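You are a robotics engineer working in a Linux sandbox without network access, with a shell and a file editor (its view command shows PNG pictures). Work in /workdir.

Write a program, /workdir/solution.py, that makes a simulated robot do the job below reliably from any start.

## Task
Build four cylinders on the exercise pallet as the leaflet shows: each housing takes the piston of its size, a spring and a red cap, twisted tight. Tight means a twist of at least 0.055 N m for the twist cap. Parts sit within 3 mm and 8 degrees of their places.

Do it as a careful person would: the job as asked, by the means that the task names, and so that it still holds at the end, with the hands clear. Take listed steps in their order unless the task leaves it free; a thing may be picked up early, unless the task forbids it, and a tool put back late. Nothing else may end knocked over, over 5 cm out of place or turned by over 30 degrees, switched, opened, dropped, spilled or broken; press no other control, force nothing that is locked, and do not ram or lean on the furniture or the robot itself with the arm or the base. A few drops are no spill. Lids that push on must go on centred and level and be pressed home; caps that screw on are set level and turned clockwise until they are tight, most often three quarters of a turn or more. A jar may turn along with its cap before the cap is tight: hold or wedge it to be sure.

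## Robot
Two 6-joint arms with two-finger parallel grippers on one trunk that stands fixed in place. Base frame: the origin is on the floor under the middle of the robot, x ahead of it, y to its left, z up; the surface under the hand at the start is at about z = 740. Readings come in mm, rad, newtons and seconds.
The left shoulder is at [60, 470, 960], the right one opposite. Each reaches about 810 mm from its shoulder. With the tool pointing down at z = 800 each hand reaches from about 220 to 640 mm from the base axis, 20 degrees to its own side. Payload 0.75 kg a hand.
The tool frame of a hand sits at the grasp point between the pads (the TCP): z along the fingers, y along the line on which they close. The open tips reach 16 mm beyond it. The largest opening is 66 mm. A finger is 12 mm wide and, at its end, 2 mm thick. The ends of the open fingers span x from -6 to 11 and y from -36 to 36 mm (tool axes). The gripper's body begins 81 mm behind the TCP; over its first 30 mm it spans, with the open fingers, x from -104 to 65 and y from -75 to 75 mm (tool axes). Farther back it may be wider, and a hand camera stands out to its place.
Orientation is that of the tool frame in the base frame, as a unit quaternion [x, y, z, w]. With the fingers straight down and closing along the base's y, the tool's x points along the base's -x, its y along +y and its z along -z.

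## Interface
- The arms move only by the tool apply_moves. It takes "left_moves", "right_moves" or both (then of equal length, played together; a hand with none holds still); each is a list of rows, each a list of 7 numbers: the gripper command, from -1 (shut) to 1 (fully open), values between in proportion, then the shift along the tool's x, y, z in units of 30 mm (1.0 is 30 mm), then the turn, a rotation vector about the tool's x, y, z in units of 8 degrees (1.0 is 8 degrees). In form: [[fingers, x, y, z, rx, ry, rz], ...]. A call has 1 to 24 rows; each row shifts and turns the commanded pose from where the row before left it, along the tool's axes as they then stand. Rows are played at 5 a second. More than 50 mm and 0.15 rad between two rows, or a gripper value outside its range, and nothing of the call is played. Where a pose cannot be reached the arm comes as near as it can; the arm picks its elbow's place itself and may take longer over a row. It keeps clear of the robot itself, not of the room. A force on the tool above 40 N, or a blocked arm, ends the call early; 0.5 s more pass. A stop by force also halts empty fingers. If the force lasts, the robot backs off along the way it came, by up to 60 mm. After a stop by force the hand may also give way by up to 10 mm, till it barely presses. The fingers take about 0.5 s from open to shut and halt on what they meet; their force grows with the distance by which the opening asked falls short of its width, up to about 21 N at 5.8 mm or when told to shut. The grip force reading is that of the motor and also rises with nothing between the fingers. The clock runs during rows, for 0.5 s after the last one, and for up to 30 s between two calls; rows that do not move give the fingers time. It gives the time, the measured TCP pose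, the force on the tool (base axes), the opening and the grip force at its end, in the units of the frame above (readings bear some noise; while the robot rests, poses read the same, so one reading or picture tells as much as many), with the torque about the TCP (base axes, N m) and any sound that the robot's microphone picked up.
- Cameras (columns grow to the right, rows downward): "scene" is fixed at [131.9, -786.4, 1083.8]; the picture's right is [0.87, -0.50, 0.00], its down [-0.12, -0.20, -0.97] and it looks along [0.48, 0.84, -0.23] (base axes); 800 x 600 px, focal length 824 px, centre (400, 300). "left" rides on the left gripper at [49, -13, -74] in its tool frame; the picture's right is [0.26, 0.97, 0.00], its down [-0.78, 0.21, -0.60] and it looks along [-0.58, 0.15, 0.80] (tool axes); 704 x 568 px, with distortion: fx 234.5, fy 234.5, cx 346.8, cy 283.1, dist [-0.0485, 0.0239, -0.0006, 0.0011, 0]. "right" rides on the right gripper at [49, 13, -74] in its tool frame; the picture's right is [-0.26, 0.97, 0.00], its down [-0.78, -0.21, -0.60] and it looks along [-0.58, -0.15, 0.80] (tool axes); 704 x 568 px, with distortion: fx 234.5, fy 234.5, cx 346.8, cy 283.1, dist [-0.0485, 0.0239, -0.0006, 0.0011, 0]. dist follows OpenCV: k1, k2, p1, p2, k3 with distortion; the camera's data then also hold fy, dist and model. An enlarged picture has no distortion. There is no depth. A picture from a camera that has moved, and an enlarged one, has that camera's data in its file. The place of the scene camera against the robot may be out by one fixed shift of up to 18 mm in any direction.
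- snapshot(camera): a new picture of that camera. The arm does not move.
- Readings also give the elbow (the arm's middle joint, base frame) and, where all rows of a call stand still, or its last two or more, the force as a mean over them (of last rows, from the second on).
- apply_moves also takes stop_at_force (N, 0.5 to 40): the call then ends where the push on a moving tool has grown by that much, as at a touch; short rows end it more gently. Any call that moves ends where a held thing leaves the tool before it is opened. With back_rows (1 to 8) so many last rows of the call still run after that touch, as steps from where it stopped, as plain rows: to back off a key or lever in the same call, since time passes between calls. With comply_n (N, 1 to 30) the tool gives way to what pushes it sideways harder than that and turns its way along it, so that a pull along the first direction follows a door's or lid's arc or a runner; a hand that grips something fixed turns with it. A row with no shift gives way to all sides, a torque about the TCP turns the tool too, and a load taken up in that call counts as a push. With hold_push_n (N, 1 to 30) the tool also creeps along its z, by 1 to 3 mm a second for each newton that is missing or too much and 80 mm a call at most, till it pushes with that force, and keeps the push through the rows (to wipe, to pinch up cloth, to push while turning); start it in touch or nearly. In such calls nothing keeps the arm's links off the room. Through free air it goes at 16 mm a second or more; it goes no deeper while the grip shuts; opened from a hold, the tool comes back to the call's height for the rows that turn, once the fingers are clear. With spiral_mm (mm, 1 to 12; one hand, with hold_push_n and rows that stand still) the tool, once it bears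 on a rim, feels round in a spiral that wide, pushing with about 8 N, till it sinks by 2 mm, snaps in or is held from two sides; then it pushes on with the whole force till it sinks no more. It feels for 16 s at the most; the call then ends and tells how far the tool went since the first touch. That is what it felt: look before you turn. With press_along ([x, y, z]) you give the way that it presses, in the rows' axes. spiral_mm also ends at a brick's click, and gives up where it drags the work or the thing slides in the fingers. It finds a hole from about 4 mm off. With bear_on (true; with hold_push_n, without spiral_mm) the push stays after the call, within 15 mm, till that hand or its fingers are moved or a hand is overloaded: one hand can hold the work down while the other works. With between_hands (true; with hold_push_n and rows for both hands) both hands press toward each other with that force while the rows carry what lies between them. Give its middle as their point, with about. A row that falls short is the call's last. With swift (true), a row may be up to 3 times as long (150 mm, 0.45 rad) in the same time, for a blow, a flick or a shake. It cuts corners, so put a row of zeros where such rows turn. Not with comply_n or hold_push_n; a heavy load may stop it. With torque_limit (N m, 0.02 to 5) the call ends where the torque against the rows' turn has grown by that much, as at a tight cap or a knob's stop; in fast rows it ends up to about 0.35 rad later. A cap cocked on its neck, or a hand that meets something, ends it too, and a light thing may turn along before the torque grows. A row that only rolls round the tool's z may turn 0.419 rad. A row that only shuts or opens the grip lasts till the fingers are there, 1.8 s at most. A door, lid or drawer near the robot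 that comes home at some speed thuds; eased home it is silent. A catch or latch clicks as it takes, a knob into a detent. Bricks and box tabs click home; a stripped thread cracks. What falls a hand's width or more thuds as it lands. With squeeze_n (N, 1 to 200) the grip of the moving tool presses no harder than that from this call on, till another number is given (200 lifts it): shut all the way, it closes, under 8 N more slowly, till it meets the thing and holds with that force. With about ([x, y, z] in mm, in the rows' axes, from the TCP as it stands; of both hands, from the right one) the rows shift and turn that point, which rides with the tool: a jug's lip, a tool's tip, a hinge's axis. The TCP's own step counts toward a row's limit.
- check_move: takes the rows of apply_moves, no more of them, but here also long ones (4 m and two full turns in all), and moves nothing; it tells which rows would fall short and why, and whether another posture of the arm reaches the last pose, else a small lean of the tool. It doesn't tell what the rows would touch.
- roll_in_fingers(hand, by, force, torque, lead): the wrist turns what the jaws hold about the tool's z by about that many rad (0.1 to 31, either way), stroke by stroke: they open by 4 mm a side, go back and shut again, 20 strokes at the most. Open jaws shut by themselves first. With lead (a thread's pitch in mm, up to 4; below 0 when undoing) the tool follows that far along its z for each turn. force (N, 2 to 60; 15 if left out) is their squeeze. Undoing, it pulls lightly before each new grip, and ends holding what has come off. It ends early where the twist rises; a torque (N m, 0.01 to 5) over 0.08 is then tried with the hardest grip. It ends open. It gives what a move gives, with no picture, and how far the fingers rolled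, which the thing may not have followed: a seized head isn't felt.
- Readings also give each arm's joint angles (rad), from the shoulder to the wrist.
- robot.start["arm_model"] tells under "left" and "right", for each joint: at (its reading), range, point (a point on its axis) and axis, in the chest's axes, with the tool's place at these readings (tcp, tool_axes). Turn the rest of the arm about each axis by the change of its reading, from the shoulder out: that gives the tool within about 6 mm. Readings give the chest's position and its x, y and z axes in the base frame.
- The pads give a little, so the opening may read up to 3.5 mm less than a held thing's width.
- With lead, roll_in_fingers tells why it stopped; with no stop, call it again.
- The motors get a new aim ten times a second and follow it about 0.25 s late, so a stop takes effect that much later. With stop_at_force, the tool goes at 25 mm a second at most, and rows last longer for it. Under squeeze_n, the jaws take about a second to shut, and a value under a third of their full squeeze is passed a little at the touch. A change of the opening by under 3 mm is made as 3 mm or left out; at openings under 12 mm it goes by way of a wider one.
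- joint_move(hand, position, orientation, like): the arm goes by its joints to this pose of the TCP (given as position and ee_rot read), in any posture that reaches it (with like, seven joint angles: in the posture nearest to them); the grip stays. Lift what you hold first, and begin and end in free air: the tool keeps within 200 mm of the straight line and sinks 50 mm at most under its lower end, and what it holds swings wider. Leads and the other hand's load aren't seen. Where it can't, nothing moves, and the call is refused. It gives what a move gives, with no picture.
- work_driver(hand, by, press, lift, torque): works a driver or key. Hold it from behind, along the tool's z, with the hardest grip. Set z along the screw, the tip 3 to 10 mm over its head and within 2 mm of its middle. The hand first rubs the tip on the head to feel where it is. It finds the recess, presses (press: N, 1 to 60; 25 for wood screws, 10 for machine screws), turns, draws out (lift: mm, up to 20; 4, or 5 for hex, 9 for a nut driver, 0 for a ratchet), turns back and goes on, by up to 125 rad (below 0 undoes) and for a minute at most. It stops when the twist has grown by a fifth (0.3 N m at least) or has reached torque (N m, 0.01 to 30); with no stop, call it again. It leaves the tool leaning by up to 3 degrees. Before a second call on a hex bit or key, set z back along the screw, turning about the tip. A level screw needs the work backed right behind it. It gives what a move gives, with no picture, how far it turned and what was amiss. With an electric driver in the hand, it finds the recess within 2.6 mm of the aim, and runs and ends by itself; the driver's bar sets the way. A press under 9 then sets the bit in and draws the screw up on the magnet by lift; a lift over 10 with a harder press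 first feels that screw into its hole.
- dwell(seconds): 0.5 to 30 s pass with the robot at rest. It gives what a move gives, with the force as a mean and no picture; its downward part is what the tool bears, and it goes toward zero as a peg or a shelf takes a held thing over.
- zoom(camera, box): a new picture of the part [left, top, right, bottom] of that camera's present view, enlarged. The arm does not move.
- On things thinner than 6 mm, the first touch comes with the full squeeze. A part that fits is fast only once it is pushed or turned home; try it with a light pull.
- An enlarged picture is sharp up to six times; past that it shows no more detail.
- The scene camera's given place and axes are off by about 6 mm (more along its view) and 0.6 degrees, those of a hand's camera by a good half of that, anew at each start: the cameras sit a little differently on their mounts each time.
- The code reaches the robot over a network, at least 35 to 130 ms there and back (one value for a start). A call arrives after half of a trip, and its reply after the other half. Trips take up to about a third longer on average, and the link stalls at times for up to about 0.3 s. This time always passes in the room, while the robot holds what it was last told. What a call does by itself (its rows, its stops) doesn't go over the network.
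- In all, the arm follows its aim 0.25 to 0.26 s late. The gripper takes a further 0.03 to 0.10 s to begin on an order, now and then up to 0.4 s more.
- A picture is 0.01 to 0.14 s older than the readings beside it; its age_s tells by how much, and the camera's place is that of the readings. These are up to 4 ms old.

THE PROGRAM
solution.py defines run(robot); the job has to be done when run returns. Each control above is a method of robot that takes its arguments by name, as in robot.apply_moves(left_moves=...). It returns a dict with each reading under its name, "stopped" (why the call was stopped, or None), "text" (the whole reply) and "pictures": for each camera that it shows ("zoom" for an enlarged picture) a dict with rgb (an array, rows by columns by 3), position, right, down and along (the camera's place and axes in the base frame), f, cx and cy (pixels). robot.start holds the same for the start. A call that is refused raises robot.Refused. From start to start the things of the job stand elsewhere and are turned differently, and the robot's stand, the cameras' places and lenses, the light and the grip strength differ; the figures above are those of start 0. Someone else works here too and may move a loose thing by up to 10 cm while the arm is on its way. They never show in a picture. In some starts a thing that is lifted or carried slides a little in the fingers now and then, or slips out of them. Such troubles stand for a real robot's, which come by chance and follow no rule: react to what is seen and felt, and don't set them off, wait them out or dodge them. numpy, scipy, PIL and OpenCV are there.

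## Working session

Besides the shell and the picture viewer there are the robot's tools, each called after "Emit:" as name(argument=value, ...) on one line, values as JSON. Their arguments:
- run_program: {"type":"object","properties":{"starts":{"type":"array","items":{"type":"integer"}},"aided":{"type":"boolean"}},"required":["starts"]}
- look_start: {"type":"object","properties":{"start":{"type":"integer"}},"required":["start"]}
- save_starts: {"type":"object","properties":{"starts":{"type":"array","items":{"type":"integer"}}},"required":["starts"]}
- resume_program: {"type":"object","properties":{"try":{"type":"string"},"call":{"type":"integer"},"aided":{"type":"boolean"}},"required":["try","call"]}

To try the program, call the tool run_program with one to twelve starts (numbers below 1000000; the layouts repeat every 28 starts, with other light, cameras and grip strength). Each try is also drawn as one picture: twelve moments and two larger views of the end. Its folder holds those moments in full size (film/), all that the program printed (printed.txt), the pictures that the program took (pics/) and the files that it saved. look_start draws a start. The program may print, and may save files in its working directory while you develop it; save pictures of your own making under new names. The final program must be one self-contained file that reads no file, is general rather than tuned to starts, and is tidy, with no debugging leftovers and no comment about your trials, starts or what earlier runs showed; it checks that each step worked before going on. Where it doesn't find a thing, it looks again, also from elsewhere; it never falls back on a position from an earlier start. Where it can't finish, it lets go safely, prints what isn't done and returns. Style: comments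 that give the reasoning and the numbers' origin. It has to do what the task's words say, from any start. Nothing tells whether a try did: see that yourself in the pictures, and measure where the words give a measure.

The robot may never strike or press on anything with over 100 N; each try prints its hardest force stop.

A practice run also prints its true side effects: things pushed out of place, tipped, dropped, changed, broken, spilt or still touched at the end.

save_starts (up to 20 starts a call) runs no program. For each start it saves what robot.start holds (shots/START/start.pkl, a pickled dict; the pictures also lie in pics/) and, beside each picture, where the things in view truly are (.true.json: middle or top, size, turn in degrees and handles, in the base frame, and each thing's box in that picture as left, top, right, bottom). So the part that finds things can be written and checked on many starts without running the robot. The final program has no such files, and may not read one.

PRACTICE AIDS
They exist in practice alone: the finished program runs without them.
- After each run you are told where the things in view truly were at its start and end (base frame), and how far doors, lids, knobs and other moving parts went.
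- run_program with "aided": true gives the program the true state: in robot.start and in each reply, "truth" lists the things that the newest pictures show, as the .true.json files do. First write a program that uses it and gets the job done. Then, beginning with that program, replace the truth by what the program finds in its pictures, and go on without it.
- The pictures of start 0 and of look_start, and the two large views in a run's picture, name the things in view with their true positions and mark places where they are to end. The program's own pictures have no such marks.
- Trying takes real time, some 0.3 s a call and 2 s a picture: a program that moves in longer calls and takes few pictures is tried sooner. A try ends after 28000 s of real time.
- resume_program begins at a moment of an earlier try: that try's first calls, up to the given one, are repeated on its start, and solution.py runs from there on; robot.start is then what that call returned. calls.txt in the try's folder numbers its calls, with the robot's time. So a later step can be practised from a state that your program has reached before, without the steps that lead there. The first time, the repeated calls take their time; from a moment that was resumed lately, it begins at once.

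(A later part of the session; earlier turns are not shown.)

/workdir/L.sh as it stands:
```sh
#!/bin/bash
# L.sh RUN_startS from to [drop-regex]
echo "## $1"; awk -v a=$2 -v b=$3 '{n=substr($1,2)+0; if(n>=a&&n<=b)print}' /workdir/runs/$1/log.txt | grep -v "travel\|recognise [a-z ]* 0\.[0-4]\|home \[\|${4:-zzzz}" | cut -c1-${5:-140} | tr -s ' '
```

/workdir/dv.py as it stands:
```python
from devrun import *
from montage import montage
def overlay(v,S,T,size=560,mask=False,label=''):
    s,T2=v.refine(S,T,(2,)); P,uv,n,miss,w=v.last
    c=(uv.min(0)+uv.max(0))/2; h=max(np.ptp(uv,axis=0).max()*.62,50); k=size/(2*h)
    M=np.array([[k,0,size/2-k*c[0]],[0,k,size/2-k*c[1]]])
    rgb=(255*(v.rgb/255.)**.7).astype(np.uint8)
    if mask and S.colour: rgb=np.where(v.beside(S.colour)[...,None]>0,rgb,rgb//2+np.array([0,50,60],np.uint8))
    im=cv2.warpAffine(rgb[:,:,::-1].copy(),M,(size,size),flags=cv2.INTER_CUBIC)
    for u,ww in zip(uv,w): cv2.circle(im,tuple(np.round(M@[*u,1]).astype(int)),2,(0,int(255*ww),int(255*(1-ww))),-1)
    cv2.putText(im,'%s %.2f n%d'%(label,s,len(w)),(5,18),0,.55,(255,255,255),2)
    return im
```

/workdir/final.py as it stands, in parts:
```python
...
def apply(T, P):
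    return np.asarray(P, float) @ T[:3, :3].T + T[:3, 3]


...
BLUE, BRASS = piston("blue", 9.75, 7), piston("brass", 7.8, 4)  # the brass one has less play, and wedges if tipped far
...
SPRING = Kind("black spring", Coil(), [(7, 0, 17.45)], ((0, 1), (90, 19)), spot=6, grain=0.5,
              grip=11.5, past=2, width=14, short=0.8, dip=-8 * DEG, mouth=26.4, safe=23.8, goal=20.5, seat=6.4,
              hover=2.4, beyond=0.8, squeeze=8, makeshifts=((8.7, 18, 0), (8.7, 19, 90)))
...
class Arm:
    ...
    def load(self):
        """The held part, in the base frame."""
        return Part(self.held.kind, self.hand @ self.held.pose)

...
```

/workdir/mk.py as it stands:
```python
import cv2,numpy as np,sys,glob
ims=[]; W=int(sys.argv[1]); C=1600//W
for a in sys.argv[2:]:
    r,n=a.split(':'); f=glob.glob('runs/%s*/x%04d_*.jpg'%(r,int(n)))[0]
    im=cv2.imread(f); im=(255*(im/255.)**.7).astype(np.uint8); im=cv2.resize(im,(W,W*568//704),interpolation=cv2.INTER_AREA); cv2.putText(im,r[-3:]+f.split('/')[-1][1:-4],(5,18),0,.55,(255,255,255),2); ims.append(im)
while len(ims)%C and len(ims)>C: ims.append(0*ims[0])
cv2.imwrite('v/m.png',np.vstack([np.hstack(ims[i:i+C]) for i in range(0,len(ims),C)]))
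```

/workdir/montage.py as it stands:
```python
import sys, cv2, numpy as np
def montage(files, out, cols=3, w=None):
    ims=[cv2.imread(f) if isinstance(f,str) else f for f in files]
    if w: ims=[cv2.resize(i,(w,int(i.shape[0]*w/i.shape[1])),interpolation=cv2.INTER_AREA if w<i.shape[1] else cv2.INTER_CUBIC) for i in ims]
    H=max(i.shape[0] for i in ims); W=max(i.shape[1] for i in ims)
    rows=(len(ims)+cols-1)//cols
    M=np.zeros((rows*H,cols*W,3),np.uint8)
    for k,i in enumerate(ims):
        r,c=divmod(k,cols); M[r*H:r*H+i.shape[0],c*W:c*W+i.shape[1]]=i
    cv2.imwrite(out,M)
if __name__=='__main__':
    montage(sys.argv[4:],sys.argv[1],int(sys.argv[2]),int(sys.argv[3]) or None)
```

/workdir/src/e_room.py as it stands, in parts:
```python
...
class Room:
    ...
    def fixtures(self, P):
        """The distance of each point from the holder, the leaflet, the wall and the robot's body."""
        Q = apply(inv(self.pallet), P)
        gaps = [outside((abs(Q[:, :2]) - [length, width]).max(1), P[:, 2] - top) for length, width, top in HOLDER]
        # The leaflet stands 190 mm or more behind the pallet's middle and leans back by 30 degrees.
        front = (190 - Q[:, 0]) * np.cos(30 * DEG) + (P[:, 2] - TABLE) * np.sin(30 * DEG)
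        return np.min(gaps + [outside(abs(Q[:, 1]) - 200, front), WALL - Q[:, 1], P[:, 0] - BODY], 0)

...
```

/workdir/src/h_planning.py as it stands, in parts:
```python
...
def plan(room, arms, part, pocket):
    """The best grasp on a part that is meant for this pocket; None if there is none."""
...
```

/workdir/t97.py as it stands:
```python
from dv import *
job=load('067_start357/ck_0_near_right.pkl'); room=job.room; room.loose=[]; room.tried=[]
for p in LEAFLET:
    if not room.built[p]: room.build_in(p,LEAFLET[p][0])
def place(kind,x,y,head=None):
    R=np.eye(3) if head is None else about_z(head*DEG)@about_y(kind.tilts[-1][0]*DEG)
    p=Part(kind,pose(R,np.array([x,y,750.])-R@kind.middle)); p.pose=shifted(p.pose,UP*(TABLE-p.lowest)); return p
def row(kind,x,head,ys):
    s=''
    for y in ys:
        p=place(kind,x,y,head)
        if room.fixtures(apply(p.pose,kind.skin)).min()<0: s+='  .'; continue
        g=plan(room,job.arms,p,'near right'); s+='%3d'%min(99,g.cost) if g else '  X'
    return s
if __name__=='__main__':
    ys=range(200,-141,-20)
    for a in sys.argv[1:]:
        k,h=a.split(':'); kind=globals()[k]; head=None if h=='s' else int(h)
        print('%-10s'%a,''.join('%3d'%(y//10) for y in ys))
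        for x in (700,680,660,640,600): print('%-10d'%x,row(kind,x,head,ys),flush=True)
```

```bash
cd /workdir; nproc; cat > t109.py <<'E'
from dv import *
from t97 import place
from multiprocessing import Pool
job=load('067_start355/ck_1_near_left.pkl'); room=job.room; room.loose=[]; room.tried=[]
def f(a):
    k,x,y,h=a; kind=(BLUE,BRASS,SPRING)[k]; p=place(kind,x,y,h)
    if room.fixtures(apply(p.pose,kind.skin)).min()<0: return '.'
    g=plan(room,job.arms,p,'near left')
    return 'X' if not g else 'r' if g.span==kind.width else 'd' if abs(g.span-2*kind.hull[0][0])<.01 else 'e'
if __name__=='__main__':
  ys=(140,125,110,95,80); H=range(0,360,30)
  with Pool(8) as P:
    for k in map(int,sys.argv[1]):
        print(k,' '.join('%-12d'%y for y in ys))
        for x in (670,655,642):
            r=P.map(f,[(k,x,y,h) for y in ys for h in H]); print(x,' '.join(''.join(r[i:i+12]) for i in range(0,len(r),12)),flush=True)
E
time python3 t109.py 01
```

```text
2
0 140          125          110          95           80          
670 deeerrdeeedd deedrddeeddd deedrdeeeddd eeeXXXeeeddd XXXXXXXXXddX
655 deedrrdeeddd deedrrreeddd eeedrdreeddd XeeXrdXeeddX XXXXrXXXXdXX
642 deerrrreeddd ...rrd..Xdd. ...XX...XX.. ...XX...XX.. ...XX...XX..
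1 140          125          110          95           80          
670 deeerrdeeedd deeerrdeeedd deeerdeeeddd eeeXXXeeeddd XXXXXXXXXddd
655 deeerrdeeedd deeerrdeeddd eeedrrdeeddd eeeXrdeeeddX XXXXXXXXXdXX
642 deeerrdeeddd ...Xrd..XddX ...XX...XX.. ...XX...XX.. ...XX...XX..
real	5m2.534s
user	9m50.320s
sys	0m0.231s
```

```bash
cd /workdir; ./L.sh 075_start27 68 90 "lower\|held"; ./L.sh 075_start3 62 84 "lower\|held"; python3 mk.py 400 075_start27:80 075_start3:74 076_start11:161 076_start11:269
```

```text
## 075_start27
#73 recognise silver housing 0.59 [441.3 106.7 729.1] tilt 90.21 low 709.05 out False
#74 recognise brass piston 0.80 [345.2 53.4 747.2] tilt 101.74 low 740.55 out True
#74 grasp left cost 1.94 lean 40.00 pitch 136.13 way [ 0.5 -0.4 -1. ] span 15.60 open 31.60
#76 watch brass piston 0.57 moved [2.3 2.1 1.3] tilt 100.08 low 741.27
#80 watch brass piston 0.78 moved [-1.1 0.2 -1.5] tilt 103.23 low 738.91
#81 shut miss [0.8 0.1 1.1] w 0.00
#81 TRIAL brass {"askew": 22, "sq": 6, "off": 0, "out": 0.0, "lean": 40} 0 0.0 the fingers did not close on t
#81 MISHAP the fingers did not close on the brass piston
#86 GONE brass piston [346.3 55.1 745.9]
#89 recognise brass piston 0.84 [335.4 25.3 747.3] tilt 101.22 low 740.80 out True
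#89 grasp right cost 20.85 lean 40.08 pitch 60.00 way [ 0.1 0.6 -1. ] span 8.50 open 24.50
## 075_start3
#64 recognise silver housing 0.62 [434.1 107.4 740.5] tilt 90.90 low 720.28 out True
#65 GONE brass piston [343.9 62.5 752.8]
#68 recognise brass piston 0.78 [332.7 56. 746.3] tilt 100.77 low 739.88 out True
#68 grasp left cost 1.99 lean 40.00 pitch 129.26 way [ 0.5 -0.4 -1. ] span 15.60 open 31.60
#70 watch brass piston 0.43 moved [-1.6 -0.3 -3. ] tilt 100.08 low 736.94
#74 watch brass piston 0.51 moved [1.1 0.4 0.6] tilt 100.08 low 739.62
#75 shut miss [-1.8 0.4 -0.4] w 0.00
#75 TRIAL brass {"askew": 38, "sq": 200, "off": 0, "out": 0.0, "lean": 40} 0 0.0 the fingers did not close on t
#75 MISHAP the fingers did not close on the brass piston
#80 recognise brass piston 0.80 [293.9 23.9 747. ] tilt 101.12 low 740.45 out True
#81 recognise black spring 0.52 [283.4 5.3 688.2] tilt 12.66 low 678.16 out True
#84 recognise silver housing 0.57 [443.7 110.5 730.4] tilt 81.85 low 708.82 out TrueTraceback (most recent call last):
  File "/workdir/mk.py", line 4, in <module>
    r,n=a.split(':'); f=glob.glob('runs/%s*/x%04d_*.jpg'%(r,int(n)))[0]
                        ~~~~~~~~~~~~~~~~~~~~~~~~~~~~~~~~~~~~~~~~~~~~^^^
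IndexError: list index out of range
```

View /workdir/v/m.png

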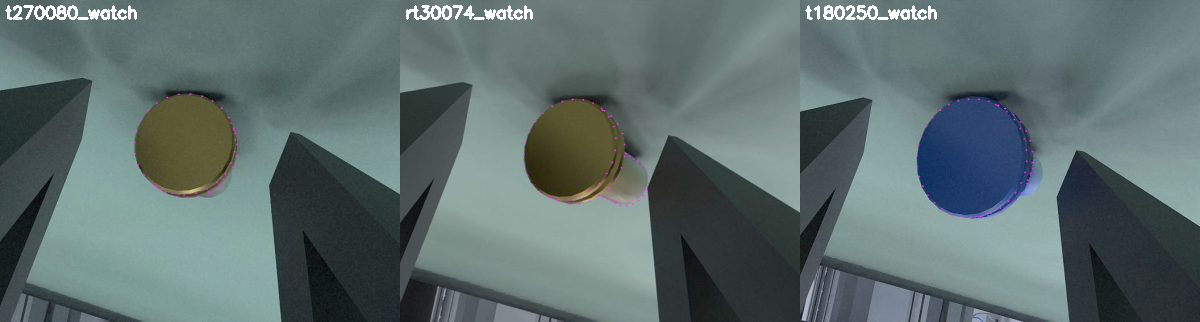

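```bash
cd /workdir && wc -l src/*.py && cat src/h_planning.py
```

```text
  115 src/a_base.py
  310 src/b_vision.py
  158 src/c_parts.py
  280 src/d_arm.py
   66 src/e_room.py
  155 src/f_finding.py
  133 src/g_calibration.py
  212 src/h_planning.py
  536 src/i_job.py
 1965 total
from g_calibration import *  # DEV
# ---------------------------------------------------------------- planning
# The fingers always close across a part's axis. What counts then is the pitch,
# the angle between the hand and that axis: it is the hand's lean once the part
# is upright, and the far pockets are within reach only with a good lean.

PRESS = 22.0  # N on a cap while it is turned; with the joints' friction it stays short of the stop at 40
SPREAD = 28  # the fingers' opening on a cap's top, which leaves each 5 mm to its edge
STAGES = ((-175, 0), (-175, -65), (-175, 65), (-230, 0))  # bare table that both arms reach, from the pallet


@dataclass
class Grasp:
    cost: float
    arm: Arm
    hand: np.ndarray
    way: np.ndarray  # the way in, per mm of height
    span: float
    opening: float


def gripping(kind, turn, pitch, past):
    """The hand's pose in the part's frame."""
    R = leaning(turn, pitch)
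    return pose(R, UP * kind.grip + R @ [-kind.aside * np.sin(pitch), 0, past])


def carrying(X, foot, az, tilt, toward):
    """The pose of a hand that leans toward az and puts the foot of a part
    held as X there, the part's top tipped toward another azimuth."""
    R = swing(X[:3, 2], UP)
    R = rot(tilt * level(toward + np.pi / 2)) @ about_z(az + np.pi / 2 - np.arctan2(R[1, 1], R[0, 1])) @ R
    return pose(R, foot - R @ X[:3, 3])


def strain(arm, H):
    """A cost for a pose: the forearm's roll is the softest joint, near a straight wrist
    or elbow small steps take large turns, the shoulder ends soon, and a hand turned round comes in backward."""
    q = arm.joints(H)
    return 1.2 * abs(q[3]) + np.maximum([0.45 - q[4], 0.9 - q[2], q[1] - 1.16, abs(q[5]) - 0.8], 0) @ [7, 4, 80, 0.8]


def reaches_along(arm, H, way):
    return all(arm.reaches(shifted(H, -way * back)) for back in (-3, 40))


def way_in(room, arm, kind, X, pocket):
    """The best (cost, azimuth of the hand) for setting in a part held as X; None if there is none."""
    floor, options = room.floor(pocket), []
    for turn in np.arange(-70, 71, 10) * DEG:
        az = arm.bearing(floor) + turn
        H = carrying(X, floor + UP * kind.safe, az, kind.dip, arm.bearing(floor))
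        lean = angle(H[:3, 2], -UP) / DEG  # past 50 degrees the camera is too low to see into the housing
        if lean < 50 and reaches_along(arm, H, arm.slant(floor)):
            options.append((2 * abs(turn) + strain(arm, H) + 0.4 * max(0, lean - 40), az, H))
    for cost, az, H in sorted(options, key=SCORE):
        if room.clearance(apply(H, hand_points(arm, kind.width + 14)), room.built[pocket]) > 3:
            return cost, az
    return None


def frames(part):
    """The part's frame with its y level; for a spring, with either end as its top."""
    axis = part.pose[:3, 2]
    for z in (axis, -axis) if part.kind is SPRING else (axis,):
        y = unit(np.cross(UP, z)) if abs(z[2]) < 0.9999 else np.array([0, 1.0, 0])
        yield pose(np.c_[np.cross(y, z), y, z], part.middle - z * part.kind.middle[2])


def proper_grips(room, arm, part, pocket):
    """The hand's poses that take the part as it is set in, as (cost of the way onward, pose, width)."""
    kind = part.kind
    past = -3 if kind in ROD_ENDS and part.lowest > PLATE - 10 else kind.past  # a piston wedged in its bore shows only its end
    # Straight in if it can be, and with some degrees to spare; else by way of
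    # the table, where a part can be stood up, or at the least turned round.
    direct = {pitch: way_in(room, arm, kind, inv(gripping(kind, 0, pitch * DEG, past)), pocket) for pitch in range(5, 60, 5)}
    onward = {pitch: 22 for pitch in range(-110, 111, 10)}
    onward |= {pitch: 12 + 0.2 * max(0, abs(pitch - 25) - 30) for pitch in range(-30, 71, 5)}
    onward |= {pitch: route[0] + (12, 1, 0)[sum(bool(direct.get(pitch + d)) for d in (-5, 5))]
               for pitch, route in direct.items() if route}
    for F, turn, pitch in itertools.product(frames(part), range(0, 360, 15), onward):
        H = F @ gripping(kind, turn * DEG, pitch * DEG, past)
        lean = angle(H[:3, 2], -UP)
        if lean < 53 * DEG and abs(H[2, 1]) < 0.52:  # else the camera or a fingertip would touch the table
            if part.lies:  # a leaning fingertip then reaches low enough with its corner
                H = F @ gripping(kind, turn * DEG, pitch * DEG, kind.past * (1 - np.sin(lean) - abs(H[2, 1])))
            yield onward[pitch], H, kind.width


def makeshift_grips(part):
    """The same for grips that only serve to fetch a lying part from where the hand can hardly turn: end to
    end, or on a piston's disc. The fingers close on a level line, their lower corners 2.2 mm over the table.
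    If they close askew, the part turns or is held by its corners."""
    heading = np.arctan2(part.pose[1, 2], part.pose[0, 2])
    leans = np.outer([1, -1], [10, 20, 30, 35, 38, 40, *range(42, 50)]).ravel() * DEG  # at the edge of the reach, few will do
    for (height, span, turn), side, askew, lean in itertools.product(
            part.kind.makeshifts if part.lies else (), (0, 180), range(-42, 43, 3), leans):
        az = heading + (turn + side + askew) * DEG
        p = apply(part.pose, UP * height) + 4 * np.sin(lean) * level(az)
        p[2] = max(part.lowest + 2.2 + 5.05 * abs(np.sin(lean)), 0 if turn else p[2] - 3)
        yield 26 + 0.008 * askew ** 2, pose(leaning(az, lean), p), span


def overturning_grips(part):
    """The same for a part that stands on its head. The hand leans as far as it can, so that it
    can turn the part by a right angle. The fingertips' lower corners are just past the part's axis."""
    for az, lean in itertools.product(range(0, 360, 15), (-48, -45, -42, 42, 45, 48) if part.flipped else ()):
        R, ahead = leaning(az * DEG, lean * DEG), np.sign(lean)
        corner = np.array([*part.middle[:2], part.lowest + 2.2]) + 0.5 * ahead * level(az * DEG)
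        yield 26 + (48 - abs(lean)) / 2, pose(R, corner - 5.05 * ahead * R[:, 0]), part.kind.width


def high_grips(part):
    """The same for a standing part that is hard to get at, as behind the pallet: by its top, and sought in finer steps."""
    top = apply(part.pose, UP * (part.kind.shape.height - 3))
    for az, lean in itertools.product(range(0, 360, 3), range(34, 55, 2) if part.pose[2, 2] > 0.9 and part.kind is not CAP else ()):
        for R in (leaning(az * DEG, lean * DEG), leaning(az * DEG, -lean * DEG)):
            yield 26, pose(R, top + 2 * R[:, 2]), part.kind.width


def approach(room, arm, part, H, span):
    """The best way in and opening for the hand's pose H, as a Grasp; None if it would hit something."""
    p, best = H[:3, 3], None
    if min(room.fixtures(apply(H, hand_points(arm, span + spare))).min() for spare in (0, 5)) < 0.5:
        return None  # a finger would catch on the holder as it closes
    ways = arm.slant(p), arm.slant(p, 0.3), H[:3, 2] / -H[2, 2], -UP
    for (i, way), (j, spare) in itertools.product(enumerate(ways), enumerate((16, 11, 7))):
        cost = 0.4 * i + 0.6 * j
        if (best and cost >= best.cost) or not reaches_along(arm, H, way):
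            continue
        P = apply(H, hand_points(arm, span + spare))
        P = np.concatenate([P - way * back for back in (0, 4, 8, 13, 19, 27, 38)])
        hard, soft = room.clearance(P, [part]), part.headroom(P)
        own = part.distance(P)
        # The edge of the board or a hose only nudges a finger aside.
        cost += 2.5 * max(0, 4 - hard) + 1.5 * max(0, 3 - soft) + 1.5 * max(0, 3.5 - own)
        if hard > 1 and soft > -4 and own > 1 and (not best or cost < best.cost):
            best = Grasp(cost, arm, H, way, span, span + spare)
    return best


def plan(room, arms, part, pocket):
    """The best grasp on a part that is meant for this pocket; None if there is none."""
    options, best = [], None
    for arm in arms:
        for cost, H, span in (*proper_grips(room, arm, part, pocket), *makeshift_grips(part),
                              *overturning_grips(part), *high_grips(part)):
            if arm.reaches(H):
                again = sum(apart(H, failed)[1] < 25 * DEG for failed in room.tried_on(part))
                cost += strain(arm, H) + 8 * abs(H[2, 1]) + 2 * abs(angle(H[:3, 2], -UP) - 22 * DEG) + 5 * again
                options.append((cost, arm, H, span))
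    for cost, arm, H, span in sorted(options, key=SCORE):
        if best and cost >= best.cost:
            break
        grasp = approach(room, arm, part, H, span)
        if grasp and (not best or grasp.cost + cost < best.cost):
            best = grasp
            best.cost += cost
    return best


def way_down(room, arms, arm, pocket):
    """The hand's pose that sets the held part down on the table for a better
    grasp: on its foot, or so nearly that it rights itself, or else lying."""
    kind, X = arm.held.kind, arm.held.pose
    stages = [apply(room.pallet, [x, y, TABLE - PLATE]) for x, y in STAGES]
    space = [min([70] + [norm(part.middle - p) for part in room.loose]) for p in stages]
    stages = [p for p, free in zip(stages, space) if free == max(space)]
    lying = sorted(itertools.product(range(-16, 33, 8), range(-36, 37, 12)), key=norm)
    standing = [(tilt, 0) for tilt in range(0, kind.rights + 1, 6)]
    for tilt, spin in standing + [(kind.tilts[-1][0] + more, spin) for more, spin in lying]:
        stands = tilt <= kind.rights
        R = about_y(tilt * DEG) @ about_z(spin * DEG - np.arctan2(X[2, 1], X[2, 0]))  # tipped so as to bring the hand upright
        options = []
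        for stage in stages if stands else stages[:1]:
            parts = [Part(kind, pose(about_z(az * DEG) @ R, stage)) for az in range(0, 360, 20)]
            poses = [shifted(part.pose, UP * (TABLE - part.lowest)) @ inv(X) for part in parts]
            poses = sorted((H for H in poses if reaches_along(arm, H, -UP)
                            and room.clearance(apply(H, hand_points(arm, arm.span + 14))) > 1.2), key=lambda H: strain(arm, H))
            for H in poses[:1] if stands else poses:  # a standing part is the same from all sides
                grasp = plan(room, arms, Part(kind, pose(p=stage) if stands else H @ X), pocket)
                options.append((strain(arm, H) + (grasp.cost if grasp else 99), H))
        if options:
            return min(options, key=SCORE)[1]
    return None


def lookout(room, arms, pocket):
    """An arm and its pose for a slanting look into a pocket's housing, between the fingers. The first arm is preferred."""
    top, options = room.floor(pocket) + 25 * UP, []
    for arm, lean in itertools.product(arms, range(15, 45, 5)):
        R = leaning(arm.bearing(top), lean * DEG)
        H = pose(R, top - 50 * R[:, 2])
        if arm.reaches(H):
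            options.append((lean + 8 * strain(arm, H) + 7 * arms.index(arm), arm, H))
    return min(options, key=SCORE)[1:]


def strokes(room, arms, pocket):
    """The arm, and its poses 4 degrees apart, for turning this pocket's cap by 56 degrees
    clockwise. The first arm is preferred. A leaning fingertip bears with its lower corner."""
    top, options = apply(room.built[pocket][-1].pose, UP * CAP.shape.height), []
    for arm, lean in itertools.product(arms, range(15, 51, 5)):
        axes = [leaning(arm.bearing(top) + turn * DEG, lean * DEG) for turn in range(28, -29, -4)]
        poses = [pose(R, top - R @ [5.05, 0, 0]) for R in axes]
        if all(reaches_along(arm, H, arm.slant(top)) and within(inverse(arm.side, arm.bearing_down(H, PRESS)), RANGES)
               and room.clearance(apply(H, hand_points(arm, SPREAD)), room.built[pocket]) > 3 for H in (poses[0], poses[-1])):
            cost = max(strain(arm, H) for H in poses) + abs(lean - 25) * DEG + 1.5 * arms.index(arm)
            options.append((cost, arm, poses))
    if not options:
        raise Unfinished("neither hand can twist a cap")
    return min(options, key=SCORE)[1:]
```

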